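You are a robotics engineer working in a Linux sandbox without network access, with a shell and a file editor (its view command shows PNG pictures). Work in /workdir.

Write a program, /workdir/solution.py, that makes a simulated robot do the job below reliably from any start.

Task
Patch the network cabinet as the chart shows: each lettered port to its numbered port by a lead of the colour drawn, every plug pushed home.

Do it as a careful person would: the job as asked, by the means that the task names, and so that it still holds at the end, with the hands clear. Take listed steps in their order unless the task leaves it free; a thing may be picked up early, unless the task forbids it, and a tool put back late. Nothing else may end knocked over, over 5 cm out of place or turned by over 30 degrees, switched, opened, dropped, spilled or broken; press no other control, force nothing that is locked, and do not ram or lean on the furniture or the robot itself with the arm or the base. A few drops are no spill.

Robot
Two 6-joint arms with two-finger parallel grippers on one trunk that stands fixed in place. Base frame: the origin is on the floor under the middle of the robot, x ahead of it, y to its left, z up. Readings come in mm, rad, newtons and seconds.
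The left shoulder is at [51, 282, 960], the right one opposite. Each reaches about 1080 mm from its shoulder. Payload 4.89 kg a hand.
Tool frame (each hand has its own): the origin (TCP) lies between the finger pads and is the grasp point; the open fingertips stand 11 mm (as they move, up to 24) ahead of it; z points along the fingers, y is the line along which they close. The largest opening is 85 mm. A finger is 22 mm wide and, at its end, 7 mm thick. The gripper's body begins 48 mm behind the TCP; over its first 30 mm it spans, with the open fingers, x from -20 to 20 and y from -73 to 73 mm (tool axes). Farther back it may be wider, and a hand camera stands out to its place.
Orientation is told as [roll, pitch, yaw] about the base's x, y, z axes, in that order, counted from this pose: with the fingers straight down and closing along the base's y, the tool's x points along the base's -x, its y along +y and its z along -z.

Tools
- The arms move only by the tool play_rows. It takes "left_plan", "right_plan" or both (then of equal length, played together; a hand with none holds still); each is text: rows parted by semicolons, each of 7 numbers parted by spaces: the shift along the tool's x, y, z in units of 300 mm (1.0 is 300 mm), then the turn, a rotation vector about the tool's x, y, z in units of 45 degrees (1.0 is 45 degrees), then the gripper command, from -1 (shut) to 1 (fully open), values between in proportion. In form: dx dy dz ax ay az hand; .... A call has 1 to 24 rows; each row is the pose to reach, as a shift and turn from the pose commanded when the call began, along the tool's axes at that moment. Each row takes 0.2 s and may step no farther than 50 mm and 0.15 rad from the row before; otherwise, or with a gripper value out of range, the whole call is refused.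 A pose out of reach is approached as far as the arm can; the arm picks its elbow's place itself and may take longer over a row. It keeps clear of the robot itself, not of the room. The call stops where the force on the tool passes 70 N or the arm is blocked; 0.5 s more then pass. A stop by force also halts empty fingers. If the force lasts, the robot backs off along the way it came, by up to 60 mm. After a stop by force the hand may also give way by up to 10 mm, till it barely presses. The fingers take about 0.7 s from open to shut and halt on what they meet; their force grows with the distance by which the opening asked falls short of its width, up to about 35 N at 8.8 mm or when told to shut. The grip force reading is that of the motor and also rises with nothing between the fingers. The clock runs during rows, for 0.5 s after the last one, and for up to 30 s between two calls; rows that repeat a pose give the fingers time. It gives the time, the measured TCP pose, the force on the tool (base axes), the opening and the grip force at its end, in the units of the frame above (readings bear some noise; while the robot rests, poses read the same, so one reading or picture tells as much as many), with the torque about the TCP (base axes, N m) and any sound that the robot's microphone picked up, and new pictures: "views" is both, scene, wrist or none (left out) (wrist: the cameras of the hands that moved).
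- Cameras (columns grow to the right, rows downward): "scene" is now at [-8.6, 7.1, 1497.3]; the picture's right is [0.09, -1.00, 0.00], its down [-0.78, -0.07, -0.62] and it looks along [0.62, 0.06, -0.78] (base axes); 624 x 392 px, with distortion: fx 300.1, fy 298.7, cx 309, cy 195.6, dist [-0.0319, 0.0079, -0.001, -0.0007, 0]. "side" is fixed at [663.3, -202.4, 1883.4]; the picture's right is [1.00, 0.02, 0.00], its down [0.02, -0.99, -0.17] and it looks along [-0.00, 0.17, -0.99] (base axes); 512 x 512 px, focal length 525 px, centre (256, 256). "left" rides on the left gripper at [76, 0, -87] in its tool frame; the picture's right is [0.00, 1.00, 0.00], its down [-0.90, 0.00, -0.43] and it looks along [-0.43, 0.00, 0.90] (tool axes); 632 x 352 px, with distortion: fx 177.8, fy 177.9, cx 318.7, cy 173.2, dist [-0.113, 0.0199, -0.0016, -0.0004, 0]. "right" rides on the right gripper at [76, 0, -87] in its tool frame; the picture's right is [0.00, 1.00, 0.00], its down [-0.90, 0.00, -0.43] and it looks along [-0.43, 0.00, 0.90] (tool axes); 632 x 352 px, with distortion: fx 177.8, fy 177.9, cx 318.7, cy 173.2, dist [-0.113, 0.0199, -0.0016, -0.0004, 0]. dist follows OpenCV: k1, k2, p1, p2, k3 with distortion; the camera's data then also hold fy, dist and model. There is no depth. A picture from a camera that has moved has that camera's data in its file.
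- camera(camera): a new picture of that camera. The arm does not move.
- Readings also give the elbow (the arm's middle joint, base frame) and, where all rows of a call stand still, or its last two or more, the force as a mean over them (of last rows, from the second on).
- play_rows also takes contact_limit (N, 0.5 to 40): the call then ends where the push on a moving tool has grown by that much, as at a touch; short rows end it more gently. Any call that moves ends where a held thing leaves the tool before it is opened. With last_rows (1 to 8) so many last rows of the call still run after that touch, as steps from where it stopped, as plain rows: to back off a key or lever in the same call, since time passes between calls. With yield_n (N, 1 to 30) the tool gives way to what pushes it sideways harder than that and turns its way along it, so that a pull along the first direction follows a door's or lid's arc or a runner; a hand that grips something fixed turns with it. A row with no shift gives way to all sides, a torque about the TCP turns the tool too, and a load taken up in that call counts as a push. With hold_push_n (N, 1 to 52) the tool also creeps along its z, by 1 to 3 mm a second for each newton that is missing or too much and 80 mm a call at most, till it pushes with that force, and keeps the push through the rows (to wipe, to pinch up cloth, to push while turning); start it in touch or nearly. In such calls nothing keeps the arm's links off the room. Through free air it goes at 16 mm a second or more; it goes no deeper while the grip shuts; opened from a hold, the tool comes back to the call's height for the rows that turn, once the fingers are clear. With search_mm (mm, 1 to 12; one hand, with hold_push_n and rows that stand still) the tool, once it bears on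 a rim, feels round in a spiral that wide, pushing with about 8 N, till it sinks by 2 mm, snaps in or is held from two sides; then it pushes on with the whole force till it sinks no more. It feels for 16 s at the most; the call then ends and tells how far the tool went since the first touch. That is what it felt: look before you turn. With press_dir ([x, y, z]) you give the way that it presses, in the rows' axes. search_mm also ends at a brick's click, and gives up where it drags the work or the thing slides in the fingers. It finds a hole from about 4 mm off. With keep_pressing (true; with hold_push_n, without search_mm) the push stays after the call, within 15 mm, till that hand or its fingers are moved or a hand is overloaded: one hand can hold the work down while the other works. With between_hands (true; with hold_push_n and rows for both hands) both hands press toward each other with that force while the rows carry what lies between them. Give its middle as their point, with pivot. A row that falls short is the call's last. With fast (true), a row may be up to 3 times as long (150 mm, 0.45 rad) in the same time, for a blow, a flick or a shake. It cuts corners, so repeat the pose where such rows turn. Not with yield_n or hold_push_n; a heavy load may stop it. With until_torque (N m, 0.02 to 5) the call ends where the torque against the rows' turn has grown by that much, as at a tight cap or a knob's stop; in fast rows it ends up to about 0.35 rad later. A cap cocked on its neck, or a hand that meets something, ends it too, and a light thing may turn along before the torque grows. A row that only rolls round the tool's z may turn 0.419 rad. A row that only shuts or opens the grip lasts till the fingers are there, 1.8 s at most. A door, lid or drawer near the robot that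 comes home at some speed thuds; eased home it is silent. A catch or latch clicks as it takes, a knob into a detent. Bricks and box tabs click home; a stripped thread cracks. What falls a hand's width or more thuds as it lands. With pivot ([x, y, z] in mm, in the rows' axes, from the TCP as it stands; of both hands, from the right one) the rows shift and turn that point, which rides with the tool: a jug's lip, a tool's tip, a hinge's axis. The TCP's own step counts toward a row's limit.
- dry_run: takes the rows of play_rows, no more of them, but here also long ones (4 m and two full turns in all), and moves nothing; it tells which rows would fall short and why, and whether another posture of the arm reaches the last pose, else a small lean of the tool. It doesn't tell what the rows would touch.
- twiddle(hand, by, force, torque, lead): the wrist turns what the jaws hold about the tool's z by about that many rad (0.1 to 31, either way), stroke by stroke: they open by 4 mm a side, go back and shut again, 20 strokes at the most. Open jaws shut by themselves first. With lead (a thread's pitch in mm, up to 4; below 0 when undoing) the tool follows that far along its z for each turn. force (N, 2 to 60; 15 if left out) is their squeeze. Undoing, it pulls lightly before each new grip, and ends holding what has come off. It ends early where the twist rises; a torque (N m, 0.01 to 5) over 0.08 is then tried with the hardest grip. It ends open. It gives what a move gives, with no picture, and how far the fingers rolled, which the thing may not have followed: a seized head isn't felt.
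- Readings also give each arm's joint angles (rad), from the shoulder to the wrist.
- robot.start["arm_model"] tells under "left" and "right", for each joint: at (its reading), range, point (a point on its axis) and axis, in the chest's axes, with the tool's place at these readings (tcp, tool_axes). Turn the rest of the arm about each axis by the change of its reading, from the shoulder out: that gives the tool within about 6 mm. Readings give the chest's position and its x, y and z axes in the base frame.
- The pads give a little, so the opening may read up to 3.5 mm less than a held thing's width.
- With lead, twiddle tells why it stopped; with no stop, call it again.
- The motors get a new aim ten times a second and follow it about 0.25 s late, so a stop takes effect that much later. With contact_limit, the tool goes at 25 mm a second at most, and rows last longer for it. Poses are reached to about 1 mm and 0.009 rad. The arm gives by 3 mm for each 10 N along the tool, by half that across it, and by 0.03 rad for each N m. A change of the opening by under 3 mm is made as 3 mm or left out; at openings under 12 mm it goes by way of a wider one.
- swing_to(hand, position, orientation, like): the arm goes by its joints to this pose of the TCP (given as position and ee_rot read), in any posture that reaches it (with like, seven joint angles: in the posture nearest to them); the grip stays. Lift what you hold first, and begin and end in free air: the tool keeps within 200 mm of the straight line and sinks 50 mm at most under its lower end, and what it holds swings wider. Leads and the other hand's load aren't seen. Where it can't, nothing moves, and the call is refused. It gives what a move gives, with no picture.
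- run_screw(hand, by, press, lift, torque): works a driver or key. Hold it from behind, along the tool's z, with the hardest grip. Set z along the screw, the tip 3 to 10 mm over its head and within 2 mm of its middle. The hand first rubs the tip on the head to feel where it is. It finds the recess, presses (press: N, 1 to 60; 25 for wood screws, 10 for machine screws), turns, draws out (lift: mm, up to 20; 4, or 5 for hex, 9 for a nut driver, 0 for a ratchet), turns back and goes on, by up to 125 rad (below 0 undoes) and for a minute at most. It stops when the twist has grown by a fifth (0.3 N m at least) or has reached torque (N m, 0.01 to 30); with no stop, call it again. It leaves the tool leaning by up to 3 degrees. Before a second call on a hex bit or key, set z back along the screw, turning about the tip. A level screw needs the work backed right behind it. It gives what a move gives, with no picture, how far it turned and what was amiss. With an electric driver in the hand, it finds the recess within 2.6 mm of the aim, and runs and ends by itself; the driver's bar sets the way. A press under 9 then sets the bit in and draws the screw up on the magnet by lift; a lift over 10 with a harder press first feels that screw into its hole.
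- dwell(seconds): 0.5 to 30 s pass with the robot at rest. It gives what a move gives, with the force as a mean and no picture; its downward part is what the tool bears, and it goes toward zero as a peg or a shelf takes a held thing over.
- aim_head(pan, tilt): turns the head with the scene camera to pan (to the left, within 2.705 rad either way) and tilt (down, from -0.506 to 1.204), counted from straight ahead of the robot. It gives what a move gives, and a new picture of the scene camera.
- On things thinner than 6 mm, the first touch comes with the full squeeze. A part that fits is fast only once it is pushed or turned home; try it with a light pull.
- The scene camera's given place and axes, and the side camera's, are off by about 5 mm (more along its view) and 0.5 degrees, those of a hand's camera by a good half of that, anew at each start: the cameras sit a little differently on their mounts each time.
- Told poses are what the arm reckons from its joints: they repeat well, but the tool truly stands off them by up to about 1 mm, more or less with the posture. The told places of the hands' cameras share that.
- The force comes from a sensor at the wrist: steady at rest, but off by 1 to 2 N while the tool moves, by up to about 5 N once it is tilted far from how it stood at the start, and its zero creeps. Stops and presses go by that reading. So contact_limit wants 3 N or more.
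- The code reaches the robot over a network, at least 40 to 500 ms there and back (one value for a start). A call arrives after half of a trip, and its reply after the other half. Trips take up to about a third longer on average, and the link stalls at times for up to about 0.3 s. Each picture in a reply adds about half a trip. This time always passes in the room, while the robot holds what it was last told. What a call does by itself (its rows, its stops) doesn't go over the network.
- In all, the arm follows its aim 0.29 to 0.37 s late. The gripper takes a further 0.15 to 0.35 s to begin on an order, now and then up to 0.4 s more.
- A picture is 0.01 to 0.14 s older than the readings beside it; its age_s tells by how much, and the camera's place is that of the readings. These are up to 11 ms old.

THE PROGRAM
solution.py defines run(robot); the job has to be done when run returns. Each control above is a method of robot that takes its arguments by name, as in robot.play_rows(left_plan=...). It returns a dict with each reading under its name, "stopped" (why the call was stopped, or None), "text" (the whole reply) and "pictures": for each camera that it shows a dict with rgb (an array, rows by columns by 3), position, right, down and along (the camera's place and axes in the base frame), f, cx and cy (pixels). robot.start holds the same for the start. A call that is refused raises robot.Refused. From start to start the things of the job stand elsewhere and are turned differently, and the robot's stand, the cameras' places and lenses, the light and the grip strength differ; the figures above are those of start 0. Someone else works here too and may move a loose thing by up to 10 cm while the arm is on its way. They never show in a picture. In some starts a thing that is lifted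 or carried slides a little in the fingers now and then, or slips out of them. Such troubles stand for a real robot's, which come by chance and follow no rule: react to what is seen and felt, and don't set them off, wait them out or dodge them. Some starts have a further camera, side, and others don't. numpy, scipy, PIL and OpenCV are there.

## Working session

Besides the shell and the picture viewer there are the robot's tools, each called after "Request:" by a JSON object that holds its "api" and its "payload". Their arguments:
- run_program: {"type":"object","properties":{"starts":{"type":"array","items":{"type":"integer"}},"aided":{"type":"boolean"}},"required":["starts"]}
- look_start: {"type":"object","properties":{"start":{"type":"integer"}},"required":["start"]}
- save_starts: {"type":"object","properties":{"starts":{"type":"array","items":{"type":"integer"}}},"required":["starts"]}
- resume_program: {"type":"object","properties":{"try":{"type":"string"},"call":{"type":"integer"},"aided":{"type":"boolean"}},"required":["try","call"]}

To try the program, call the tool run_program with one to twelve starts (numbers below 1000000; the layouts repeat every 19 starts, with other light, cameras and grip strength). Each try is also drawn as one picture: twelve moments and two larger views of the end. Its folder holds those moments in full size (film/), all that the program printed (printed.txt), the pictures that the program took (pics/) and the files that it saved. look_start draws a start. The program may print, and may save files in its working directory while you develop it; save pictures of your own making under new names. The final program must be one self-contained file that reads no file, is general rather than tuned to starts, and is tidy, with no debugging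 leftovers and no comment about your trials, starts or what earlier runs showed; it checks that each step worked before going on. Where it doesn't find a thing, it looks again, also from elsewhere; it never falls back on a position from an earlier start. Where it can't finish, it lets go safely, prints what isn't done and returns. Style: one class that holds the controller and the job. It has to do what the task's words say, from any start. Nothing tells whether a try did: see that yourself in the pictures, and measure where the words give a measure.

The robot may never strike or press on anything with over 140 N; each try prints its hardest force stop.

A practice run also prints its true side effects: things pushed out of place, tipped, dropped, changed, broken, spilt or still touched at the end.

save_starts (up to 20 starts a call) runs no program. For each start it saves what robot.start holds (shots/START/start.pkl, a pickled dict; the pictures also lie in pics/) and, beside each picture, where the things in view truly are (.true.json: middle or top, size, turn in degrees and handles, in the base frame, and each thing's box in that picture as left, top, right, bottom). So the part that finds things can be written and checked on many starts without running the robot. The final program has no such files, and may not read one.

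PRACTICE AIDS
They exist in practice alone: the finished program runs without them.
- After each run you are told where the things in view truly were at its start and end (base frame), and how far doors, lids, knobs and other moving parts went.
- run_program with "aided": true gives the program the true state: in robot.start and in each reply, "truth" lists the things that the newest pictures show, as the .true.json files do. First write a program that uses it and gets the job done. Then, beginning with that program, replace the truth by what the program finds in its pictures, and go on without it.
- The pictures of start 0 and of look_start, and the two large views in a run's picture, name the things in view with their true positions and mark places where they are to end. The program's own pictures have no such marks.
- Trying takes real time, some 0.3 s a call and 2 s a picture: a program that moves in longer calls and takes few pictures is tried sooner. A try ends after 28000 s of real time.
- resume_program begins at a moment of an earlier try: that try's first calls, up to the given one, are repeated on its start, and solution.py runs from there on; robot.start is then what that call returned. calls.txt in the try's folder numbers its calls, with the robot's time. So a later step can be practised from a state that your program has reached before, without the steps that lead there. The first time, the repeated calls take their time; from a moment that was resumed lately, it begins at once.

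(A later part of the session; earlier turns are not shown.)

```bash
cd /workdir && sed -n 1,520p src/p9_job.py
```

```text
# ---------------------------------------------------------------- the controller and the job

class Patcher:
    def __init__(self, robot):
        self.robot = robot
        self.reading = robot.start
        self.aim = {hand: self.pose(hand) for hand in ("left", "right")}
        self.opening = {"left": WIDE, "right": WIDE}
        self.mount = np.zeros(6)
        self.cabinet = None
        self.links = []         # what the chart asks for, in the order of work
        self.filled = {}        # port: colour of the plug that is home in it
        self.loose = []         # the plugs that were last seen on the bench
        self.sites = []         # the poses in which plugs lay at first
        self.tried = []         # the places where the fingers have failed
        self.held = None        # the held plug's frame in the tool's
        self.on_side = False    # whether the held plug lay on its side
        self.snags = self.tips = 0
        self.asides = []        # how far off the fingers' middle the camera has seen held plugs

    # ------------------------------------------------------------ moving and sensing

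    def pose(self, hand="right"):
        angles = self.reading[hand + "_ee_rot"]
        return np.array(self.reading[hand + "_position"], float), turn("xyz", angles) @ TOOL_DOWN

    def load(self):
        """The force on the tool and the moment about it (N m), in the cabinet's axes."""
        return np.array([self.reading["right_force"], self.reading["right_moment"]], float) @ self.cabinet[1]

    def snapped(self):
        return "snap" in str(self.reading.get("heard"))

    def play(self, poses, hand="right", pressing=False, **options):
        """Play one call's rows and keep track of the commanded pose; False if they weren't finished."""
        position, axes = self.aim[hand]
        rows = [[*(p - position) @ axes / 300, *Rotation.from_matrix(axes.T @ a).as_rotvec() / (np.pi / 4),
                 self.opening[hand] / 42.5 - 1] for p, a in poses]
        plan = ";".join(" ".join(f"{value:.5f}" for value in row) for row in rows)
        try:
            self.reading = self.robot.play_rows(**{hand + "_plan": plan}, **options)
        except self.robot.Refused as refusal:
            print("A move was refused:", refusal)
            return False
        measured, asked = self.pose(hand), poses[-1]
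        if "left the tool" in str(self.reading["stopped"]):
            self.held = None
        if self.reading.get("heard") and not self.snapped(): log('  heard', self.reading["heard"])  # DEV
        if (self.reading["stopped"] or np.linalg.norm(measured[0] - asked[0]) > 20
                or angle_between(measured, asked) > 0.2):
            log('  !! stop', str(self.reading["stopped"]).split('): ')[-1][:48], 'at', self.cabinet and in_frame(self.cabinet, measured[0]).round(), 'off', (measured[0] - asked[0]).round(), self.reading["t"])  # DEV
            self.aim[hand] = measured
            return False
        self.aim[hand] = asked if pressing else between(asked, measured, 0.4)
        return True

    def move(self, *waypoints, step=48.0, hand="right", **options):
        poses = path_rows([self.aim[hand], *waypoints], step)
        while poses:
            poses = path_rows([self.aim[hand], poses[0]], min(1.5 * step, 48.0)) + poses[1:]
            if not self.play(poses[:24], hand, **options):
                return False
            poses = poses[24:]
        return True

    def set_opening(self, width):
        self.opening["right"] = width
        self.play([self.aim["right"]])

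    def look(self):
        _v = self.robot.camera(camera="right"); log('  pic', picname(), in_frame(self.cabinet, self.pose()[0]).round()); return make_view(_v["pictures"]["right"], self.mount)  # DEV
        return make_view(self.robot.camera(camera="right")["pictures"]["right"], self.mount)

    def height(self, pose):
        return pose[0][2] - self.cabinet[0][2]

    def lifted(self, pose, height):
        return raised(pose, max(height - self.height(pose), 0))

    def travel(self, target):
        """Go to a pose, by way of a height that is clear of the cabinet and its loops."""
        over = [self.lifted(pose, 200) for pose in (self.aim["right"], target)]
        way = [self.lifted(self.aim["right"], 130), *route(*over), self.lifted(target, 130), target]
        return self.move(*way)

    def look_at(self, spot, heading=None, distance=300.0):
        """A steep picture of a spot of the bench, in the cabinet's frame, from the side that the cabinet isn't on."""
        point = in_base(self.cabinet, [*spot[:2], 0])
        if heading is None:
            outward = heading_of(point - ARM_BASE)
            heading = outward + np.clip(wrap(heading_of(in_base(self.cabinet, [110, 0, 0]) - point) - outward), -2.6, 2.4)
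        axes = tool_axes(heading)
        pose = point - axes @ (CAMERA_SEAT + distance * np.array([-0.14, 0, 1])), axes
        self.opening["right"] = WIDE
        self.travel(within_reach(self.lifted(within_reach(pose, 0.45, point), 170)))
        return self.look()

    def withdraw(self):
        """Take the right hand up and out of the head's view of the bench."""
        self.opening["right"] = WIDE
        self.travel((np.array([480.0, -380.0, self.cabinet[0][2] + 400]), tool_axes(0.3)))

    # ------------------------------------------------------------ the chart and the cabinet

    def learn_chart(self):
        """Raise the left arm out of the way, and read the chart till two pictures agree."""
        readings = [read_chart(make_view(self.robot.start["pictures"]["scene"]))]
        self.move(raised(self.aim["left"], 150), (LEFT_REST, tool_axes(0.0, 1.4)), hand="left")
        for tilt, pan in product((0.75, 0.6, 0.95), (0.6, 0.8, 0.4, 0.1, -0.4)):
            chart = read_chart(make_view(self.robot.aim_head(pan=pan, tilt=tilt)["pictures"]["scene"]))
            log('chart', picname('scene'), pan, tilt, chart is not None, readings[0] is not None, self.pose("left")[0], self.reading["left_joint angles"])  # DEV
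            if chart and chart in readings:
                return chart
            readings.append(chart)
        return next(filter(None, readings), None)

    def facing(self):
        return heading_of(self.cabinet[1][:, 0])

    def open_ports(self):
        return [port for port in range(len(PORTS)) if port not in self.filled]

    def face_views(self, rough, ports):
        """Four pictures of some ports, from the front and from both sides."""
        along, height = np.mean(PORTS[ports, 1]), 60 if self.filled else 0
        views = []
        self.opening["right"] = WIDE
        for camera, skew, lean in (([-150, 0, 190], 0, 0.1), ([-170, -70, 135], 0.5, 0.55),
                                   ([-170, 0, 125], 0, 0.6), ([-170, 70, 135], -0.5, 0.55)):
            axes = tool_axes(heading_of(rough[1][:, 0]) + skew, lean)
            pose = in_base(rough, np.add(camera, [0, along, height])) - axes @ CAMERA_SEAT, axes
            self.move(pose) if views else self.travel(pose)
            views.append(self.look())
        return views

    def measure_cabinet(self, rough):
        """Refine a rough frame of the cabinet from its open ports; False if they aren't there."""
        ports = self.open_ports()
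        fit = fit_cabinet(self.face_views(rough, ports), rough, ports, self.mount, 0.2 if self.links else 4.0)
        log('cabinet', fit and (in_frame(self.cabinet, fit[0][0]), round(heading_of(fit[0][1][:, 0]) - self.facing(), 3), fit[1][:3]))  # DEV
        if fit:
            self.cabinet, self.mount = fit
            dump('cab.pkl', fit)  # DEV
        return bool(fit)

    def locate_cabinet(self, views=()):
        """Find the cabinet in the given pictures, else in new ones from the head, and measure it."""
        bench = self.cabinet[0][2] if self.cabinet else USUAL_BENCH_HEIGHT
        for pan, tilt in ((0.1, 0.85), (0.4, 0.8), (-0.3, 0.8), (0.0, 0.6), (0.0, 1.0)):
            found = views and find_cabinet(views, bench)
            if found:
                rough = found[0], turn("z", found[1])
                self.cabinet = self.cabinet or rough
                if self.measure_cabinet(rough):
                    return True
            if self.cabinet:
                self.withdraw()
            views = [make_view(self.robot.aim_head(pan=pan, tilt=tilt)["pictures"]["scene"])]
        return False

    def seated_plug(self, port):
        return in_base(self.cabinet, PORTS[port] + [HOME_DEPTH - NOSE[1, 0], 0, 0]), self.cabinet[1]

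    def shows_plug(self, view, port):
        top = in_base(self.seated_plug(port), grid([-8, -2, 4], [-3, 3], [BOOT[1, 2]]))
        return sample(view.masks[self.filled[port]], project(view, top)).mean() > 0.5

    def check_cabinet(self, view):
        """Measure the cabinet anew if a picture doesn't show it where it was."""
        ports = self.open_ports()
        frame, agreeing = track_cabinet(view, self.cabinet, ports)
        slide = np.abs(in_frame(self.cabinet, in_base(frame, PORTS[ports])) - PORTS[ports]).max(0)
        plugs = sum(self.shows_plug(view, port) for port in self.filled)
        log('  track', agreeing, 'of', len(ports), 'plugs', plugs, slide[:2])  # DEV
        lost = agreeing + plugs < 0.5 * len(PORTS)
        if lost or slide[0] > 3.5 or slide[1] > 2.2:
            if not self.measure_cabinet(self.cabinet) and lost:
                self.locate_cabinet()

    # ------------------------------------------------------------ finding plugs

    def local(self, plug):
        return in_frame(self.cabinet, plug.pose[0])

    def plugs_in(self, view, colour):
        """The loose plugs of a colour in a picture, leaving out those that are home in a port."""
        seated = [PORTS[port] + [[-34, -6, -5], [0, 6, 5]] for port in self.filled if self.filled[port] == colour]
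        return [plug for plug in find_plugs(view, self.cabinet, colour)
                if not behind(view, self.cabinet, plug.pose[0], seated)]

    def all_plugs_in(self, view):
        return [plug for colour in range(len(COLOURS)) for plug in self.plugs_in(view, colour)]

    def survey(self, colours):
        """Look over the bench till it has shown a lead for each of the colours."""
        seen, needed = [], 2 * np.bincount(colours, minlength=len(COLOURS))
        for count, spot in enumerate(SURVEY_SPOTS):
            seen += self.all_plugs_in(self.look_at(spot))
            self.loose = confirmed(seen)
            if count >= 4 and all(sum(plug.colour == colour for plug in self.loose) >= number
                                  for colour, number in enumerate(needed)):
                break
        log('survey', count + 1, np.bincount([p.colour for p in self.loose], minlength=4), sorted((p.colour, *self.local(p)[:2].round().astype(int).tolist()) for p in self.loose))  # DEV

    def look_beside(self, link, back, beside):
        """A picture of the bench in front of the cabinet, on the free side of a link's lower port."""
        return self.look_at((back, PORTS[link.lower, 1] + beside * link.side), self.facing(), 270.0)

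    def inspect(self, link):
        """Bring the cabinet and the plugs round a link's landing zone up to date."""
        views = [self.look_beside(link, -100, beside) for beside in (150, 50)]
        self.check_cabinet(views[1])
        seen = confirmed([plug for view in views for plug in self.all_plugs_in(view)])
        self.loose = distinct([plug for plug in self.loose if not in_zone(self.local(plug), link, 30)
                               and all(np.linalg.norm(plug.pose[0] - new.pose[0]) > 25 for new in seen)] + seen)

    def tries_near(self, point, within):
        return sum(np.linalg.norm(point - place) < within for place in self.tried)

    def waiting(self):
        return [link for link in self.links if link.lower not in self.filled and link.upper not in self.filled]

    def ranked_plugs(self, link):
        """The loose plugs of a link's colour, the best to use for it first."""
        def cost(plug):
            grip = next(self.grips(plug), None)
            return (leeway(self.local(plug), links) + (grip.cost if grip else 5.0)
                    + self.tries_near(plug.pose[0], 25))

        links = [link] + [other for other in self.waiting() if other is not link]
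        return sorted((plug for plug in self.loose if plug.colour == link.colour), key=cost)

    def best_end(self, plug, side):
        """Look at a plug's lead and choose the end to lift it by, with the other end on that side."""
        def cost(end):
            grip = next(self.grips(end), None)
            log('  cand', self.local(end)[:2].round(), round(end.score, 2), 'side', end.side, grip and (grip.direct, round(grip.cost, 2), round(crowding([view], end.pose, grip), 2)), end is nearest or end is nearest.mate)  # DEV
            return ((8 * crowding([view], end.pose, grip) + 2 * grip.cost if grip else 8) + 4 * (1 - end.score)
                    + 3 * (end.side == -side) + 5 * (end is not nearest and end is not nearest.mate)
                    + 1.5 * self.tries_near(end.pose[0], 25) - 5 * bool(way_out(self.cabinet, end.pose, LEG)))

        place, axes = plug.pose
        view = self.look_at(in_frame(self.cabinet, place - 70 * axes[:, 0]))
        found = [end for end in self.plugs_in(view, plug.colour) if np.linalg.norm(end.pose[0] - place) < 140]
        self.loose = found + [other for other in self.loose
                              if other.colour != plug.colour or np.linalg.norm(other.pose[0] - place) > 135]
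        for end in found:
            others = [other for other in found if other is not end]
            arrivals, end.side = follow_cable(view, self.cabinet, end.colour, end.pose, others)
            end.mate = others[np.argmax(arrivals)] if others else None
        nearest = min(found, key=lambda end: np.linalg.norm(end.pose[0] - place) - 50 * end.score, default=None)
        return min(found, key=cost, default=None)

    def mate_in(self, view, link, port):
        """The plug in a picture at the other end of the lead that runs to a port."""
        plugs = [plug for plug in self.plugs_in(view, link.colour)
                 if np.linalg.norm(self.local(plug) - PORTS[port]) < 380]
        arrivals, _ = follow_cable(view, self.cabinet, link.colour, self.seated_plug(port), plugs)
        costs = [min(-arrival, 30) + np.linalg.norm(plug.pose[0] - link.landed) / 10 + 20 * (1 - plug.score)
                 + 40 * any(same_plug(plug, other) for other in self.loose) for plug, arrival in zip(plugs, arrivals)]
        log('  mates', [(self.local(p)[:2].round().tolist(), round(heading_of(self.cabinet[1].T @ p.pose[1][:, 0]), 2), round(p.score, 2), round(max(a, -99), 1), round(c)) for p, a, c in zip(plugs, arrivals, costs) if c < 70])  # DEV
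        return plugs[np.argmin(costs)] if plugs and min(costs) < 48 else None

    def find_mate(self, link, port):
        for count, spot in enumerate(((-100, 70), (-100, 190), (-190, 120), (-60, -30), (0, 180), (-170, -60))):
            view = self.look_beside(link, *spot)
            if count == 0:
                self.check_cabinet(view)
            mate = self.mate_in(view, link, port)
            if mate:
                return mate
        return None

    def mate_is_clear(self, view, link):
        """Whether the other plug of the held lead has come to lie on the free side, easy to grip."""
        for plug in self.plugs_in(view, link.colour):
            x, y, _ = self.local(plug)
            beside = (y - PORTS[link.lower, 1]) * link.side
            grip = x < -15 and 60 < beside < 240 and plan_grip(self.cabinet, plug.pose)
            if plug.score > .6 and abs(y - PORTS[link.lower, 1]) > 12: log('  landed', round(x), round(beside), round(heading_of(self.cabinet[1].T @ plug.pose[1][:, 0]), 2), round(plug.score, 2), grip and round(crowding([view], plug.pose, grip), 2))  # DEV
            usual = beside > 85 and plug.pose[1][:, 0] @ self.cabinet[1][:, 0] > 0.5
            if (grip and (usual or link.landings > 2) and crowding([view], plug.pose, grip) < 0.18
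                    and not any(same_plug(plug, other) for other in self.loose)):
                link.landed = plug.pose[0]
                return True
        return False

    # ------------------------------------------------------------ gripping

    def grips(self, plug):
        return filter(None, (plan_grip(self.cabinet, plug.pose, along, plug.roll) for along in GRIP_PLACES))

    def pose_over(self, plug):
        """The nearest pose over a plug, facing its way, that is within reach and clear of the cabinet."""
        place, axes = plug.pose[0], tool_axes(heading_of(plug.pose[1][:, 0]), 0.15)
        for distance in range(80, 250, 15):
            pose = untwisted(within_reach((in_base(plug.pose, [-9, 0, distance]), axes), 0.25, place), 2.8)
            if clearance(self.cabinet, pose) > 12:
                break
        return pose

    def examine(self, plug):
        """Look at a plug from beside and from over it.  Gives it with its exact pose, and the pictures."""
        def exposure(pose):
            x, y, _ = in_frame(self.cabinet, pose[0])
            return x - 0.5 * abs(y) + 0.1 * self.height(pose)

        above = self.pose_over(plug)
        sides = [raised(nudged(above, [0, side, 0]), rise) for side in (-80, 80) for rise in (25, 70, 115)]
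        sides = [side for side in sides if way_is_free(self.cabinet, side, above, 11)]
        self.opening["right"] = SNUG + 5
        self.travel(min(sides, key=exposure, default=raised(above, 40)))
        views = [self.look()]
        self.move(above, contact_limit=10)
        views.append(self.look())
        seen = [other for view in views for other in self.plugs_in(view, plug.colour) if same_plug(plug, other, 22)]
        if not seen:
            log('  not there')  # DEV
            return None, views
        close = min(seen, key=lambda other: np.linalg.norm(other.pose[0] - plug.pose[0]) - 300 * other.weight)
        close.pose, close.roll = fit_lying_plug(views, plug.colour, close.pose)
        log('  fit', self.local(close).round(1), Rotation.from_matrix(self.cabinet[1].T @ close.pose[1]).as_euler('xyz')[1:], 'roll', round(close.roll, 2))  # DEV
        if self.height(close.pose) < 8.5 and abs(close.pose[1][2, 0]) < 0.09:
            close.pose = (np.r_[close.pose[0][:2], self.cabinet[0][2] + 6],
                          turn("z", heading_of(close.pose[1][:, 0])))
        return close, views

    def take(self, plug):
        """Grip a plug where the fingers have room.  True if it is held so that it can go into a port."""
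        def cost(grip):
            return (10 * crowding(views, close.pose, grip) + grip.cost + 0.2 * GRIP_PLACES.index(grip.along)
                    + (not grip.direct) + 1.5 * self.tries_near(in_base(close.pose, [grip.along, 0, 0]), 4))

        close, views = self.examine(plug)
        grip = close and min(self.grips(close), key=cost, default=None)
        if not grip:
            self.tried += [plug.pose[0]] * 3
            return False
        self.opening["right"] = grip.opening
        if not way_is_free(self.cabinet, self.aim["right"], backed_off(grip.pose, 60), 4):
            self.travel(backed_off(grip.pose, 60))
        if self.move(backed_off(grip.pose, 60), backed_off(grip.pose, 25), step=20, contact_limit=10):
            self.move(backed_off(grip.pose, 15), grip.pose, step=5, contact_limit=6)
        middle = in_base(close.pose, [grip.along, 0, 0])
        short = in_frame(self.pose(), grip.pose[0])[2]
        if short < 6:
            self.set_opening(0)
        tool, width = self.pose(), self.reading["right_gripper_width"]
        nose = close.pose[1][:, 0] @ tool[1]
        axes = turn("y", np.clip(np.arctan2(nose[2], -nose[0]), -0.1, 0.45) - np.pi)
        self.held = in_frame(tool, middle) * [1, 0, 1] - grip.along * axes[:, 0], axes
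        self.on_side = abs(grip.along) < 15 and (11 < width < 12.7 or 17.6 < width < 19 and abs(close.roll) > 0.3)
        log('  grip', width, 'along', grip.along, 'skew', grip.skew, self.held[0].round(1), round(nose[2], 2), grip.direct, 'short', round(short, 1), 'crowd', round(crowding(views, close.pose, grip), 2))  # DEV
        caught = way_out(self.cabinet, close.pose, [0, NOSE[1, 0]])
        if not (1 < width < 17 or self.on_side):
            self.tried.append(middle)
            self.let_go()
        elif caught:
            self.gently((tool[0] + 15 * caught[1] + UP, tool[1]))
        return self.holding() and grip.direct and 13 < width < 15 and short < 3.5

    def holding(self):
        return self.held is not None and self.reading["right_gripper_width"] > 1

    def held_pose(self):
        tool = self.pose()
        return in_base(tool, self.held[0]), tool[1] @ self.held[1]

    def grip_has_kept(self, view, colour):
        """False if a picture clearly shows that the held plug has slid or tipped in the fingers."""
        expected = self.held_pose()
        found, misfit = fit_plug([view], colour, expected, [3, 1, 0.01, 0.001, 0.2, 0.001])
        ahead, aside, _ = in_frame(expected, found[0])
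        tilt = found[1][:, 0] @ expected[1][:, 2]
        log('  inhand', np.array([ahead, aside]), 'tilt', round(tilt, 3), round(misfit, 2))  # DEV
        if misfit < 0.55 or not self.asides:
            self.asides.append(aside)
        return misfit > 0.45 or abs(ahead) < 3.5 and abs(tilt) < 0.17

    def let_go(self):
        """Open round the held plug and draw the fingers away from it."""
        self.held = None
        self.set_opening(max(24, self.reading["right_gripper_width"] + 6))
        self.move(backed_off(self.aim["right"], 40), step=15)

    # ------------------------------------------------------------ carrying and laying leads

    def holding_at(self, frame, place):
        """The tool pose that has the held plug's boot at a place of a frame, along its axes."""
        axes = frame[1] @ self.held[1].T
        return in_base(frame, place) - axes @ self.held[0], axes

    def gently(self, *waypoints):
        """Move with the held plug; False if it catches or is lost."""
        return self.move(*waypoints, step=25, contact_limit=8) and self.holding()

    def carry(self, frame, *places):
        return self.holding() and self.gently(*(within_reach(self.holding_at(frame, place), 0.2)
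                                                for place in places))

    def free_cable(self, plug):
        """Where the held lead's cable is pinched under the cabinet's edge, ease it up and out."""
        caught, (position, axes) = way_out(self.cabinet, plug.pose, LEG), self.aim["right"]
        if caught and not self.move(within_reach((position + 70 * UP, axes), 0.2), step=10, contact_limit=6):
            log('  pinched')  # DEV
            over = position + 0.7 * (caught[0] - plug.pose[0]) + 50 * caught[1]
            self.move(*(within_reach((over + rise * UP, axes), 0.2) for rise in (70, 130)), step=10, contact_limit=18)

    def lift_lead(self):
        """Lift the held lead till it hangs free.  If it catches on a loop, draw it aside and let go."""
        start = self.aim["right"]
        if self.gently(*route(self.lifted(start, 150), self.lifted(start, CARRY_HEIGHT))):
            return True
        self.snags += 1
        x, y, _ = in_frame(self.cabinet, start[0])
        beside = y - PORTS[list(self.filled), 1]
        if self.holding() and x < 30 and any(abs(beside) < 240) and self.snags % 4:
            log('  snag')  # DEV
            position, axes = raised(start, 45 - self.height(start))
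            self.move((position, axes), step=25, contact_limit=20)
            self.gently(within_reach((position + 70 * np.sign(beside.mean()) * self.cabinet[1][:, 1], axes)))
            self.put_down()
        return False

    def bring_lead(self, site):
        """Bring the held lead over a site on the bench, and lower it with its other plug beside it."""
        if not (self.holding() and self.lift_lead()):
            return False
        self.move(*route(self.aim["right"], self.holding_at(site, LAYING_PATH[0])), step=30)
        return self.carry(site, *LAYING_PATH[1:])

    def tip_over(self):
        """Roll the hand so far that a plug that is held on its side falls flat, and let go."""
        upright, place = self.aim["right"], in_frame(self.cabinet, self.held_pose()[0])
        origin = in_base(self.cabinet, [*place[:2], 38])
        poses = [self.holding_at((origin, self.cabinet[1] @ turn("zy", [heading, -1.1])), [0, 0, 0])
                 for heading in (-np.pi / 2, np.pi / 2)]
        poses = sorted((pose for pose in poses if reaches(pose) and clearance(self.cabinet, pose) > 10),
                       key=lambda pose: angle_between(pose, upright))
        log('  tip', len(poses), self.tips)  # DEV
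        if poses:
            self.move(self.lifted(upright, 60), poses[self.tips % len(poses)], contact_limit=12)
            self.tips += 1
            self.let_go()
            self.move(self.lifted(self.aim["right"], 150), self.lifted(upright, 200))

    def put_down(self):
        """Lower the held plug straight down till it rests on something, and let go."""
        if self.holding() and self.on_side:
            self.tip_over()
        if self.holding():
            self.move(raised(self.aim["right"], min(FINGERTIP + 4 - self.height(self.aim["right"]), 0)),
                      step=10, contact_limit=5)
        self.let_go()

    def lay_lead(self, plug, site):
        """Lay the held lead on a site with its plugs apart, and note where it lies."""
        log('  stage', plug.side, in_frame(self.cabinet, site[0])[:2].round())  # DEV
        if self.bring_lead(site) or self.bring_lead(site):
            for other in self.plugs_in(self.look(), plug.colour)[::-1]:
                x, y, _ = in_frame(site, other.pose[0])
                if abs(x) < 80 and 15 < abs(y) < 100 and other.score > 0.6:
                    plug.side = np.sign(y)
                    log('  mate', round(x), round(y))  # DEV
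            self.carry(site, [0, -(25 + 0.5 * abs(self.held[0][0])) * plug.side, 40])
        self.leave_lead(plug)

    def leave_lead(self, plug):
        if self.holding():
            place, axes = self.held_pose()
            plug.pose = np.r_[place[:2], self.cabinet[0][2] + 6], turn("z", heading_of(axes[:, 0]))
        self.tried = [place for place in self.tried if np.linalg.norm(place - plug.pose[0]) > 100]
        self.loose += [plug, SimpleNamespace(**{**vars(plug), "pose": nudged(plug.pose, [0, 60 * plug.side, 0])})]
        self.put_down()

    def pick_up(self, plug):
        """Take a loose lead by a plug.  True if that is held so that it can go into a port."""
        ready = self.take(plug)
        if self.holding():
            self.loose = [other for other in self.loose if other is not plug and other is not plug.mate]
            self.free_cable(plug)
        return ready

    def room_at(self, site, plug, links):
        """How far a plug's lead would lie from the other leads on a site; 0 if the site won't do."""
        lead = in_base(site, grid(np.linspace(-150, 25, 8), [-25 * plug.side, 40 * plug.side], [0]))
        ends = [nudged(site, [0, beside * plug.side, 6]) for beside in (-25, 40)]
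        bench = np.vstack([in_base(first, grid([-70, 25], [-12, 12], [0])) for first in self.sites]
                          + [in_base(self.cabinet, grid([-120], [-150, 150], [0]))])
        bench = cv2.convexHull(bench[:, :2].astype(np.float32))
        if (any(in_zone(end, link, 10) for end in in_frame(self.cabinet, lead[-4:]) for link in links)
                or any(cv2.pointPolygonTest(bench, tuple(point[:2]), False) < 0 for point in lead[-8:])
                or gaps_to_cabinet(self.cabinet, lead).min() < 20
                or not all(grip and grip.direct for grip in (plan_grip(self.cabinet, end) for end in ends))):
            return 0.0
        taken = [(in_base(other.pose, grid(np.linspace(-160, 25, 12), [0], [0])), 0)
                 for other in self.loose if other is not plug and other is not plug.mate]
        taken += [(in_base(self.cabinet, grid([-120, -80, -40], [PORTS[port, 1]], [0])), 70) for port in self.filled]
        gaps = [np.linalg.norm(lead[:, None] - points, axis=2).min() - sway for points, sway in taken]
        return np.clip(min(gaps, default=np.inf), 1.0, 60.0)

    def free_site(self, plug, links=()):
        """The roomiest site for a plug's lead outside the links' landing zones, and the room on it."""
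        sites = [raised(site, -self.height(site)) for site in self.sites]
        sites += [nudged(self.cabinet, [-65, along, 0]) for along in range(-240, 241, 40)]
        rooms = [self.room_at(site, plug, links) for site in sites]
        return max(zip(sites, rooms), key=lambda pair: pair[1] * (1 - np.linalg.norm(pair[0][0] - ARM_BASE) / 4000))

    def clear_zone(self, link):
        """Move the leads that lie in a link's landing zone away, all but the one that it will use."""
        for _ in range(3):
            self.inspect(link)
            own = self.ranked_plugs(link)[:2]
            blocking = [plug for plug in self.loose if in_zone(self.local(plug), link)
                        and all(plug is not other for other in own) and self.tries_near(plug.pose[0], 25) < 2]
            log('  zone', [(p.colour, *self.local(p)[:2].round().tolist()) for p in blocking])  # DEV
            plug = blocking and self.best_end(blocking[0], 0)
            sites = (self.free_site(plug, links) for links in (self.waiting(), [link]) if plug)
```

```bash
cd /workdir && sed -n 520,720p src/p9_job.py
```

```text
            sites = (self.free_site(plug, links) for links in (self.waiting(), [link]) if plug)
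            site = next((site for site, room in sites if room >= 15), None)
            if not site:
                return
            log('PARK', COLOURS[plug.colour], in_frame(self.cabinet, site[0]).round(), self.reading["t"])  # DEV
            self.pick_up(plug)
            if self.holding():
                self.lay_lead(plug, site)

    # ------------------------------------------------------------ plugging in

    def port_pose(self, port, shift):
        """The tool pose that has the held plug's tip at a port's mouth, plus a shift."""
        return self.holding_at(self.cabinet, PORTS[port] + shift - [NOSE[1, 0], 0, 0])

    def tip_offset(self, port):
        return in_frame(self.cabinet, in_base(self.held_pose(), [NOSE[1, 0], 0, 0])) - PORTS[port]

    def straighten(self, port, force, moment):
        """Correct the held plug's direction by the moment with which it binds in a port's mouth."""
        mouth = PORTS[port] + [3, 0, 0]
        moment = moment + np.cross(in_frame(self.cabinet, self.pose()[0]) - mouth, force) / 1000
        pivot = in_frame(self.held_pose(), in_base(self.cabinet, mouth))
        self.held = nudged(nudged(self.held, [*pivot, 0, *np.clip(-0.15 * moment[1:], -0.02, 0.02)]), -pivot)

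    def push(self, port, shift, rest):
        """Push the held plug on in small steps, giving way where it binds.  True once it snaps home."""
        shift = np.array(shift, float)
        _l = []; _h = self.held[1]  # DEV
        for _ in range(45):
            self.move(self.port_pose(port, shift), step=3, pressing=True)
            if not self.holding():
                return self.snapped()
            (force, moment), tip = self.load() - rest, self.tip_offset(port)
            _l.append(f'{tip[0]:.0f}:{-force[0]:.0f}')  # DEV
            on_rim = -force[0] > 10 and tip[0] < 3
            if self.snapped() or on_rim or -force[0] > 32 or tip[0] > HOME_DEPTH + (6 if -force[0] < 22 else 1):
                break
            shift += [np.interp(-force[0], [3, 11, 15, 20], [3.0, 1.5, 0.5, 0.3]), *np.clip(0.15 * force[1:], -0.5, 0.5)]
            if -force[0] > 12:
                self.straighten(port, force, moment)
        log('  push', ' '.join(_l), tip.round(1), force.round(), Rotation.from_matrix(_h.T @ self.held[1]).as_rotvec()[1:], self.snapped())  # DEV
        return self.snapped()

    def plug_in(self, port):
        """Put the held plug, which is just in front of a port, home in it; else draw it back."""
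        aside = -np.clip(np.median(self.asides[-5:]), -2.5, 2.5)
        if self.move(self.port_pose(port, [-6, aside, 0]), step=8, contact_limit=10) and self.holding():
            self.play([self.aim["right"]] * 4)
            rest = self.load()
            if self.push(port, [-2, aside, 0], rest):
                return True
            if self.holding() and -4 < self.tip_offset(port)[0] < 4:
                self.move(self.port_pose(port, [-2, aside, 0]))
                self.play([self.aim["right"]] * 2, hold_push_n=10, search_mm=5, press_dir=self.held[1][:, 0].tolist())
                self.aim["right"] = self.pose()
                log('  search', self.holding() and self.tip_offset(port).round(1), self.reading.get("heard"))  # DEV
                if self.snapped() or (self.holding() and self.tip_offset(port)[0] > 3
                                      and self.push(port, self.tip_offset(port), rest)):
                    return True
        if self.holding():
            self.move(self.port_pose(port, self.tip_offset(port) * [0, 1, 1] - [25, 0, 0]), step=5)
        return False

    def seat(self, port, colour):
        """Plug the held plug in, and let go of it if it went home."""
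        if not self.plug_in(port):
            return False
        self.filled[port] = colour
        if self.holding():
            self.move(self.port_pose(port, self.tip_offset(port)))
        self.let_go()
        return True

    # ------------------------------------------------------------ the job

    def beside(self, link, back, distance):
        """A site on the bench that faces the cabinet, so far to the free side of a link's lower port."""
        edge = max([PORTS[link.lower, 1] * link.side] + [PORTS[port, 1] * link.side - PITCH for port in self.filled])
        return in_base(self.cabinet, [back, (edge + distance) * link.side, 0]), self.cabinet[1]

    def clear_spot(self, link, view):
        """The site for a half patched lead's free plug on which a picture shows the least."""
        patch, taken = grid(np.arange(-50, 36, 2), np.arange(-26, 27, 2), [4]), litter(view)
        sites = [self.beside(link, back, distance) for distance in (120, 145, 95) for back in (-70, -50, -100)]
        shares = [sample(taken, project(view, in_base(site, patch)), 0.2).mean() for site in sites]
        return sites[np.argmin(shares + 0.002 * np.arange(len(sites)))]

    def choose_plug(self, link):
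        for attempt in range(5):
            if attempt == 3 or not self.ranked_plugs(link):
                self.survey([other.colour for other in self.waiting()])
            ranked = self.ranked_plugs(link)
            plug = ranked and self.best_end(ranked[0], link.side)
            if plug or not ranked:
                return plug
        return None

    def start_lead(self, link):
        """One go at putting a lead's first plug into the lower port."""
        self.clear_zone(link)
        plug = self.choose_plug(link)
        ready = plug and self.pick_up(plug)
        if not self.holding():
            return
        site = self.beside(link, -55, (75, 90, 75, 110)[link.landings % 4])
        link.landed = in_base(site, [0, 35 * link.side, 0])
        if ready and plug.side == link.side and self.bring_lead(site):
            if self.carry(site, [5, 0, PORTS[link.lower, 2]]) and self.carry(self.cabinet, PORTS[link.lower] - [47, 0, 0]):
                link.landings += 1
                view = self.look()
                kept, clear = self.grip_has_kept(view, link.colour), self.mate_is_clear(view, link)
                if (kept or link.landings > 2) and (clear or link.landings > 4) and self.seat(link.lower, link.colour):
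                    return
            self.carry(site, [0, 0, 45], [0, 45 * link.side, 60])
        self.lay_lead(plug, self.free_site(plug)[0])

    def finish_lead(self, link, attempt):
        """One go at putting the free plug of a half patched lead into its port."""
        done, port = (link.lower, link.upper) if link.lower in self.filled else (link.upper, link.lower)
        plug = self.find_mate(link, done)
        ready = plug and self.take(plug)
        if not self.holding():
            return
        if (self.gently(within_reach(self.lifted(self.aim["right"], 150))) and ready
                and self.carry(self.cabinet, [*PORTS[port, :2] - [70, 0], 145], PORTS[port] - [47, 0, 0])
                and (self.grip_has_kept(self.look(), link.colour) or attempt > 2) and self.seat(port, link.colour)):
            return
        site = self.clear_spot(link, plug.view)
        link.landed = site[0]
        if self.holding():
            self.gently(within_reach(self.lifted(self.aim["right"], 160)))
            self.carry(site, [0, 0, 140], [0, 0, 30])
        self.put_down()

    def is_done(self, link):
        return link.lower in self.filled and link.upper in self.filled

    def patch(self, link):
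        for _ in range(12):
            if any(link is other for other in self.waiting()):
                log('LOWER', link.lower, COLOURS[link.colour], link.side, self.reading["t"])  # DEV
                self.start_lead(link)
        for attempt in range(8):
            if (link.lower in self.filled) != (link.upper in self.filled):
                log('UPPER', link.upper, self.reading["t"])  # DEV
                self.finish_lead(link, attempt)

    def check_plugs(self):
        """Strike out the ports that the pictures show to be open after all."""
        views = self.face_views(self.cabinet, list(self.filled))
        gaping = [spot_ports(view, self.cabinet, list(self.filled), 3) for view in views]
        log('check', [sum(self.shows_plug(v, p) for v in views) for p in sorted(self.filled)], [list(g) for g in gaping])  # DEV
        for port in list(self.filled):
            if (sum(port in spots for spots in gaping) > 1
                    and sum(self.shows_plug(view, port) for view in views) < len(views) - 1):
                del self.filled[port]

    def work(self):
        chart = self.learn_chart()
        if not chart:
            print("Not done: the chart could not be read.")
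            return
        pictures = self.robot.start["pictures"]
        if not self.locate_cabinet([make_view(pictures[name]) for name in ("scene", "right", "left")]):
            print("Not done: the cabinet could not be found.")
            return
        self.robot.aim_head(pan=0.0, tilt=0.85)  # DEV
        self.survey([colour for _, _, colour in chart])
        self.sites = [plug.pose for plug in self.loose]
        self.links = plan_links(chart, [(plug.colour, self.local(plug)) for plug in self.loose])
        log('plan', [(l.lower, l.side) for l in self.links])  # DEV
        for _ in range(2):
            for link in self.links:
                self.patch(link)
                if not self.is_done(link): break  # DEV
            if self.filled:
                self.check_plugs()
            break  # DEV
            if all(map(self.is_done, self.links)):
                break
        self.withdraw()
        for link in self.links:
            if not self.is_done(link):
                print(f"Not done: {LETTERS[link.upper - 8]} to {link.lower + 1} ({COLOURS[link.colour]}).")
        print(len(self.filled), self.reading["t"])  # DEV


def run(robot):
    Patcher(robot).work()
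```

```bash
cd /workdir && cat src/p0_head.py src/p1_geom.py src/p6_arm.py src/p7_plan.py
```

```text
"""Patch a network cabinet as its chart shows.

The head camera reads the chart.  The right hand's camera finds the cabinet, its ports and the
leads, and the right hand plugs the leads in one by one, lower port first.  Lengths are in mm.
"""
from itertools import combinations, product
from types import SimpleNamespace

import cv2
import numpy as np
from scipy import ndimage
from scipy.optimize import least_squares, linear_sum_assignment
from scipy.spatial.transform import Rotation

COLOURS = ("red", "green", "blue", "yellow")
RED, GREEN, BLUE, YELLOW = range(4)
TINT_RAMPS = ((0.22, 0.52), (0.12, 0.38), (0.08, 0.38), (0.30, 0.54))
LETTERS = "ABCDEFGH"
UP = np.array([0.0, 0.0, 1.0])
TOOL_DOWN = np.diag([-1.0, 1.0, -1.0])
USUAL_BENCH_HEIGHT = 745.0      # only seeds the search; the bench is then measured

# The cabinet's frame: origin on the bench under the middle of the lower face, x into the
# cabinet, y along the rows toward port 1, z up.  Ports 0-7 are numbered, 8-15 lettered.
PITCH = 30.0
PORTS = np.array([[back, (3.5 - column) * PITCH, height]
                  for back, height in ((0.0, 35.0), (65.0, 90.0)) for column in range(8)])
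SWITCH_BOX = np.array([[0.0, -150.0, 0.0], [65.0, 150.0, 63.0]])
PANEL_BOX = np.array([[65.0, -155.0, 0.0], [160.0, 155.0, 123.0]])

# A plug's frame: origin in the middle of its coloured boot, x toward its pale nose, z up.
BOOT = np.array([[-12.0, -6.5, -5.6], [12.0, 6.5, 5.6]])
NOSE = np.array([[12.0, -5.9, -4.0], [25.0, 5.9, 4.0]])
RELIEF = np.array([[x, r * np.cos(a), r * np.sin(a)] for x, r in ((-12, 4.8), (-26, 2.2))
                   for a in np.arange(8) * np.pi / 4])
PLUG_BOX = np.array([[-18.0, -7.0, -6.0], [25.0, 7.0, 6.0]])
LEG = np.arange(-115, -30, 5)       # the straight stretch of cable behind it

# The right arm.  Its hand stands off the plane of its upper arm and forearm by the wrist's offset.
ARM_BASE = np.array([60.0, -420.0, 960.0])
UPPER_ARM, FOREARM, WRIST_OFFSET, WRIST_LENGTH, HAND_LENGTH = 425.0, 392.0, 134.0, 100.0, 242.0
WRIST_RADIUS, BODY_RADIUS = 54.0, 51.0
MAX_TWIST = 3.0
LEFT_REST = np.array([630.0, 290.0, 1640.0])        # the left hand waits here, over all the work

# The hand in the tool's frame.  The jaws are given as (depth, half thickness, half width).
FINGERTIP = 24.0
CAMERA_SEAT = np.array([76.0, 0.0, -87.0])
JAW_SHAPE = np.array([(-80, 20, 67), (-48, 20, 55), (-30, 15, 46), (-12, 11, 31), (5, 11, 23), (22, 11, 19)])
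GRIP_PLACES = (-4, 6, -14, 19, -22, -46, -64, -85)      # along a plug; the first suits a port
SNUG, WIDE = 21.0, 85.0         # the fingers' openings round a plug and for looking

CARRY_HEIGHT = 420.0            # a lead that is held this high hangs clear of everything
LAYING_PATH = ((65, 0, CARRY_HEIGHT), (65, 0, 340), (50, 0, 290), (0, 0, 180), (0, 0, 60))
HOME_DEPTH = 13.5               # how deep a plug's tip goes into a port
SURVEY_SPOTS = ((-90, 270), (120, 270), (-100, 0), (-90, -230), (130, -210), (230, -120),
                (200, 100), (20, 380), (-200, 150), (-200, -130), (20, -350))

# Where the chart's lines bend, from the letters' patches (0) to the legend's swatches (1).
LINE_TOP, LINE_FOOT = 0.085, 0.455


# ---------------------------------------------------------------- geometry and pictures

def turn(axis, angle):
    return Rotation.from_euler(axis, angle).as_matrix()


def wrap(angle):
    return (angle + np.pi) % (2 * np.pi) - np.pi


def heading_of(vector):
    return np.arctan2(vector[1], vector[0])


def ramp(value, low, high):
    return np.clip((value - low) / (high - low), 0.0, 1.0)


def grid(xs, ys, zs):
    return np.array(np.meshgrid(xs, ys, zs, indexing="ij"), float).reshape(3, -1).T


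def corners(box):
    return grid(*box.T)


def in_base(frame, points):
    """Points of a frame (origin, axes) in the base frame."""
    return frame[0] + np.asarray(points, float) @ frame[1].T


def in_frame(frame, points):
    return (np.asarray(points, float) - frame[0]) @ frame[1]


def nudged(pose, change):
    """A pose shifted along, and then turned about, its own axes."""
    change = np.r_[change, np.zeros(3)]
    return in_base(pose, change[:3]), pose[1] @ cv2.Rodrigues(change[3:6])[0]


def angle_between(one, other):
    return np.linalg.norm(cv2.Rodrigues(one[1].T @ other[1])[0])


def raised(pose, height):
    return pose[0] + height * UP, pose[1]


def backed_off(pose, distance):
    """A tool pose drawn back along the fingers till they are clear of a plug, and then raised."""
    return raised(nudged(pose, [0, 0, -15]), distance - 15)


def tool_axes(heading, lean=0.0, roll=0.0):
    """Fingers down, the camera looking along the heading, fingertips leaning that way and left."""
    return turn("ZXY", np.stack([heading, roll, -lean], -1)) @ TOOL_DOWN


def make_view(picture, mount=np.zeros(6)):
    """A picture with its camera model and soft colour masks; mount corrects the camera's seat."""
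    u, _, vt = np.linalg.svd(np.array([picture[k] for k in ("right", "down", "along")], float))
    rgb = np.asarray(picture["rgb"], np.float32)
    r, g, b = np.moveaxis(rgb, 2, 0)
    level = rgb.max(2) + 10
    tints = np.array([r - np.maximum(g, b) - 0.5 * np.maximum(g - b, 0), g - np.maximum(r, b),
                      b - np.maximum(r, g), np.minimum(r, g) - b]) / level
    masks = np.array([ramp(tint, *limits) for tint, limits in zip(tints, TINT_RAMPS)])
    white = rgb.min(2)
    pale = ramp(white / (cv2.medianBlur(white.astype(np.uint8), 45) + 5.0), 1.03, 1.25)
    view = SimpleNamespace(
        told=(np.array(picture["position"], float), u @ vt), rgb=rgb, tints=tints, masks=masks, pale=pale,
        K=np.array([[picture["f"], 0, picture["cx"]],
                    [0, picture.get("fy", picture["f"]), picture["cy"]], [0, 0, 1.0]]),
        dist=np.array(picture.get("dist", np.zeros(5)), float))
    return seated(view, mount)


def seated(view, mount):
    """The view with its camera shifted and turned by mount, in the camera's own axes."""
    position, axes = view.told
    view.position = position + mount[:3] @ axes
    view.axes = Rotation.from_rotvec(mount[3:]).as_matrix() @ axes
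    return view


def project(view, points):
    local = (np.asarray(points, float) - view.position) @ view.axes.T
    depth = np.maximum(local[..., 2], 1e-3)
    x, y = np.clip(local[..., 0] / depth, -4, 4), np.clip(local[..., 1] / depth, -4, 4)
    k1, k2, p1, p2, k3 = view.dist
    r2 = x * x + y * y
    gain = np.maximum(1 + r2 * (k1 + r2 * (k2 + r2 * k3)), 0.5)
    column = x * gain + 2 * p1 * x * y + p2 * (r2 + 2 * x * x)
    row = y * gain + p1 * (r2 + 2 * y * y) + 2 * p2 * x * y
    return np.stack([column, row], -1) * np.diag(view.K)[:2] + view.K[:2, 2]


def on_level(view, pixels, height):
    """Where the rays through the pixels meet a horizontal plane."""
    flat = cv2.undistortPointsIter(np.asarray(pixels, float).reshape(-1, 1, 2), view.K, view.dist,
                                   None, None, (cv2.TERM_CRITERIA_COUNT, 30, 0)).reshape(-1, 2)
    rays = np.c_[flat, np.ones(len(flat))] @ view.axes
    return view.position + rays * ((height - view.position[2]) / np.minimum(rays[:, 2:], -1e-3))


def sample(image, pixels, outside=0.0):
    return ndimage.map_coordinates(image, [pixels[..., 1], pixels[..., 0]], order=1, cval=outside)


def peaks(image, size, least):
    """Pixels (column, row) of the local maxima, the highest first."""
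    rows, columns = np.nonzero((image >= ndimage.maximum_filter(image, size)) & (image > least))
    order = np.argsort(-image[rows, columns])
    return np.c_[columns, rows][order].astype(float)


def placed(points, origins, headings):
    """The points of a level model at each origin and heading: origins x headings x points x 3."""
    return origins[:, None, None] + np.einsum("hij,pj->hpi", turn("z", headings[:, None]), points)



# ---------------------------------------------------------------- the arm

def arm_posture(pose):
    """For one tool pose or many: the wrist's joints, the elbow's bend (0 if too far) and the hand's twist."""
    position, axes = pose
    last = position - HAND_LENGTH * axes[..., 2]
    x, y, _ = np.moveaxis(last - ARM_BASE, -1, 0)
    swing = np.arctan2(y, x) - np.arcsin(WRIST_OFFSET / np.maximum(np.hypot(x, y), WRIST_OFFSET))
    inward = np.stack([-np.sin(swing), np.cos(swing), 0 * swing], -1)
    outward = np.cross(axes[..., 2], inward)
    outward /= np.linalg.norm(outward, axis=-1, keepdims=True)
    middle = last - WRIST_LENGTH * outward
    first = middle - WRIST_OFFSET * inward
    span = np.linalg.norm(first - ARM_BASE, axis=-1)
    bend = np.arccos(np.clip((span ** 2 - UPPER_ARM ** 2 - FOREARM ** 2) / (2 * UPPER_ARM * FOREARM), -1, 1))
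    twist = np.arctan2(-np.sum(outward * axes[..., 1], -1), -np.sum(outward * axes[..., 0], -1))
    return SimpleNamespace(joints=np.array([first, middle, last]), swing=swing, bend=bend, twist=twist)


def reaches(pose, bend=0.2):
    """For one tool pose or many: whether the arm reaches it with its elbow still bent so far."""
    posture = arm_posture(pose)
    return (posture.bend >= bend) & (abs(posture.twist) <= MAX_TWIST)


def hand_outline():
    """Points on the outside of the nearly shut hand and its camera, in the tool's frame."""
    depths = np.linspace(JAW_SHAPE[0, 0], JAW_SHAPE[-1, 0], 13)
    sizes = np.array([np.interp(depths, JAW_SHAPE[:, 0], column) for column in JAW_SHAPE.T[[1, 2, 0]]]).T
    jaws = (sizes[:, None] * grid([-1, 1], np.linspace(-1, 1, 7), [1])).reshape(-1, 3)
    radius, angle, depth = grid([BODY_RADIUS], np.arange(20) * np.pi / 10, np.linspace(-190, -70, 9)).T
    body = np.c_[radius * np.cos(angle), radius * np.sin(angle), depth]
    return np.vstack([jaws, body, CAMERA_SEAT + grid([-20, 20], [-45, 0, 45], [0, -25])])


HAND_OUTLINE = hand_outline()


def gaps_to_cabinet(cabinet, points):
    local = in_frame(cabinet, points)
    return np.minimum(*(np.linalg.norm(local - np.clip(local, *box), axis=-1) for box in (SWITCH_BOX, PANEL_BOX)))


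def clearance(cabinet, pose):
    """For one tool pose or many: how far the hand and the wrist stay off the cabinet."""
    joints = arm_posture(pose).joints
    wrist = np.concatenate(np.linspace(joints[:-1], joints[1:], 7))
    hand = pose[0] + np.einsum("...ij,pj->p...i", pose[1], HAND_OUTLINE)
    return np.minimum(gaps_to_cabinet(cabinet, hand).min(0), gaps_to_cabinet(cabinet, wrist).min(0) - WRIST_RADIUS)


def tool_heading(pose):
    """The tool's heading, unwrapped so that it stays within the wrist's turning range."""
    posture = arm_posture(pose)
    rough = posture.swing + posture.twist
    return rough + wrap(heading_of(np.cross(pose[1][:, 1], UP)) - rough)


def between(start, end, share):
    """A pose on the way from one to another, turning the way that the wrist can."""
    first, last = tool_heading(start), tool_heading(end)
    near, far = turn("z", -first) @ start[1], turn("z", -last) @ end[1]
    lean = near @ cv2.Rodrigues(share * cv2.Rodrigues(near.T @ far)[0])[0]
    return start[0] + share * (end[0] - start[0]), turn("z", first + share * (last - first)) @ lean


def path_rows(waypoints, step):
    """Poses along the waypoints, each within a row's limits of the one before."""
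    poses = []
    for start, end in zip(waypoints, waypoints[1:]):
        swing = 10 * angle_between(start, between(start, end, 0.1))
        count = int(np.ceil(max(np.linalg.norm(end[0] - start[0]) / step, swing / 0.14, 1)))
        poses += [between(start, end, (i + 1) / count) for i in range(count)]
    return poses


def untwisted(pose, limit):
    """The pose, with the hand turned back so far that its twist keeps within a limit."""
    twist = arm_posture(pose).twist
    return nudged(pose, [0, 0, 0, 0, 0, twist - np.clip(twist, -limit, limit)])


def within_reach(pose, bend=0.35, pivot=None):
    """The pose, eased as far as reach demands: the wrist leans toward the shoulder, and then draws in."""
    pivot = pose[0] if pivot is None else pivot
    inward = (ARM_BASE - pivot) * [1, 1, 0]
    inward /= np.linalg.norm(inward)
    for amount in np.arange(0, 1.6, 0.05):
        lean = cv2.Rodrigues(min(amount, 0.6) * np.cross(UP, inward))[0]
        eased = pivot + lean @ (pose[0] - pivot) + 300 * max(amount - 0.6, 0) * inward, lean @ pose[1]
        if arm_posture(eased).bend >= bend:
            return untwisted(eased, MAX_TWIST)
    return pose


def route(start, end):
    """Waypoints within reach from one pose to another."""
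    count = len(path_rows([start, end], 40)) // 3 + 2
    return [within_reach(between(start, end, share)) for share in np.linspace(0, 1, count)]


def way_is_free(cabinet, start, end, margin):
    """Whether the straight way between two poses takes little turning, is within reach and clears the cabinet."""
    return abs(tool_heading(end) - tool_heading(start)) < 0.6 and all(
        reaches(pose, 0.1) and clearance(cabinet, pose) > margin for pose in [start] + path_rows([start, end], 15))


def way_out(cabinet, pose, alongs):
    """Of places along a plug's axis, the one under the cabinet's edge and the level way out, or None."""
    points = in_base(pose, grid(alongs, [0], [0]))
    local = in_frame(cabinet, points)
    outward = (local - np.clip(local, SWITCH_BOX[0] + 30, PANEL_BOX[1] - 30)) * [1, 1, 0]
    i = abs(outward).max(1).argmin()
    return (points[i], cabinet[1] @ outward[i] / np.linalg.norm(outward[i])) if max(abs(outward[i])) < 35 else None


def plan_grip(cabinet, pose, along=GRIP_PLACES[0], roll=0.0):
    """The best grip so far along a plug at a pose, or None.  In a direct grip, it can go into a port.

    The hand rolls part of the way after a plug that lies on an edge; the fingers then turn it flat.
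    """
    by_cable = along < RELIEF[:, 0].min()
    follow = np.clip(roll, -0.4, 0.4) if 0.3 < abs(roll) < 1.05 and not by_cable else 0.0
    skews, leans, rolls = grid(np.linspace(-1, 1, 9), np.linspace(-0.9, 0.75, 45),
                               follow * np.linspace(0.5, 1, 5) if follow else np.linspace(-0.3, 0.3, 13)).T
    axes = tool_axes(heading_of(pose[1][:, 0]) + skews, leans, rolls)
    middle = in_base(pose, [along, 0, 0])
    middle = middle + UP * max(cabinet[0][2] + 6 - middle[2], 0)
    sags = 11 * abs(np.sin(leans)) + 14 * abs(np.sin(rolls)) - (6.5 if by_cable else 5.3 + 7 * abs(follow))
    positions = middle - axes[..., 2] * (FINGERTIP - sags / axes[:, 2, 2])[:, None]
    slants = leans - np.arcsin(pose[1][2, 0])
    direct = (abs(skews) < 0.1) & (abs(rolls - follow) < 0.11) & (slants > -0.03) & (slants < 0.4)
    costs = (abs(skews) * (0.5 if by_cable else 1) + 0.7 * abs(slants - 0.15) + 3 * abs(rolls - follow)
             + 0.6 * ~direct + 0.2 * ramp(arm_posture((positions, axes)).bend, 0.3, 0.2))
    allowed = np.flatnonzero(reaches((positions, axes)) & (abs(rolls) < 0.11 if by_cable else abs(skews) < 0.6))
    for batch in np.array_split(allowed[np.argsort(costs[allowed])], len(allowed) // 40 + 1):
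        for i in batch[clearance(cabinet, (positions[batch], axes[batch])) > 4 + 6 * abs(skews[batch])]:
            return SimpleNamespace(pose=(positions[i], axes[i]), along=along, skew=skews[i], cost=costs[i],
                                   opening=SNUG + 26 * abs(skews[i]), direct=direct[i] and along == GRIP_PLACES[0])
    return None


# ---------------------------------------------------------------- the order of work

def in_zone(place, link, margin=0.0):
    """Whether a place of the cabinet's frame lies where a link's loop and its free plug come to lie."""
    beside = (place[1] - PORTS[link.lower, 1]) * link.side
    return -135 - margin < place[0] < 15 + margin and -60 - margin < beside < 150 + margin


def leeway(place, links):
    """About how many of the links can be made before a plug at a place is in the way."""
    first = next((count for count, link in enumerate(links) if in_zone(place, link, 15)), len(links))
    return 4 * np.sqrt(first) + np.linalg.norm(place - PORTS[links[0].lower] + [70, 0, 0]) / 400


def plan_links(chart, plugs):
    """Order the links so that the filled ports form one growing block, with few leads in its way.

    The plugs are (colour, place).  A link's side is that of its lower port on which no loops stand.
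    """
    def ordered(sides):
        numbers = [sides[1:].count(1)]
        for side in sides[1:]:
            numbers.append(min(numbers) - 1 if side > 0 else max(numbers) + 1)
        return [SimpleNamespace(lower=number, upper=8 + letter, colour=colour, side=side, landings=0)
                for wanted, side in zip(numbers, sides) for letter, number, colour in chart if number == wanted]

    def clutter(links):
        left, total = list(range(len(plugs))), 0.0
        for count, link in enumerate(links):
            used = sorted((i for i in left if plugs[i][0] == link.colour),
                          key=lambda i: leeway(plugs[i][1], links[count:]))[:2]
            blocking = [i for i in left if i not in used and in_zone(plugs[i][1], link)]
            left = [i for i in left if i not in used + blocking]
            total += (len(blocking) * (1 + 8 / (1 + count ** 2)) + 0.2 * (link.side > 0)
                      + 0.3 * sum(in_zone(plugs[i][1], link, 25) for i in left))
        return total

    return min(map(ordered, product((-1, 1), repeat=len(chart))), key=clutter)
```

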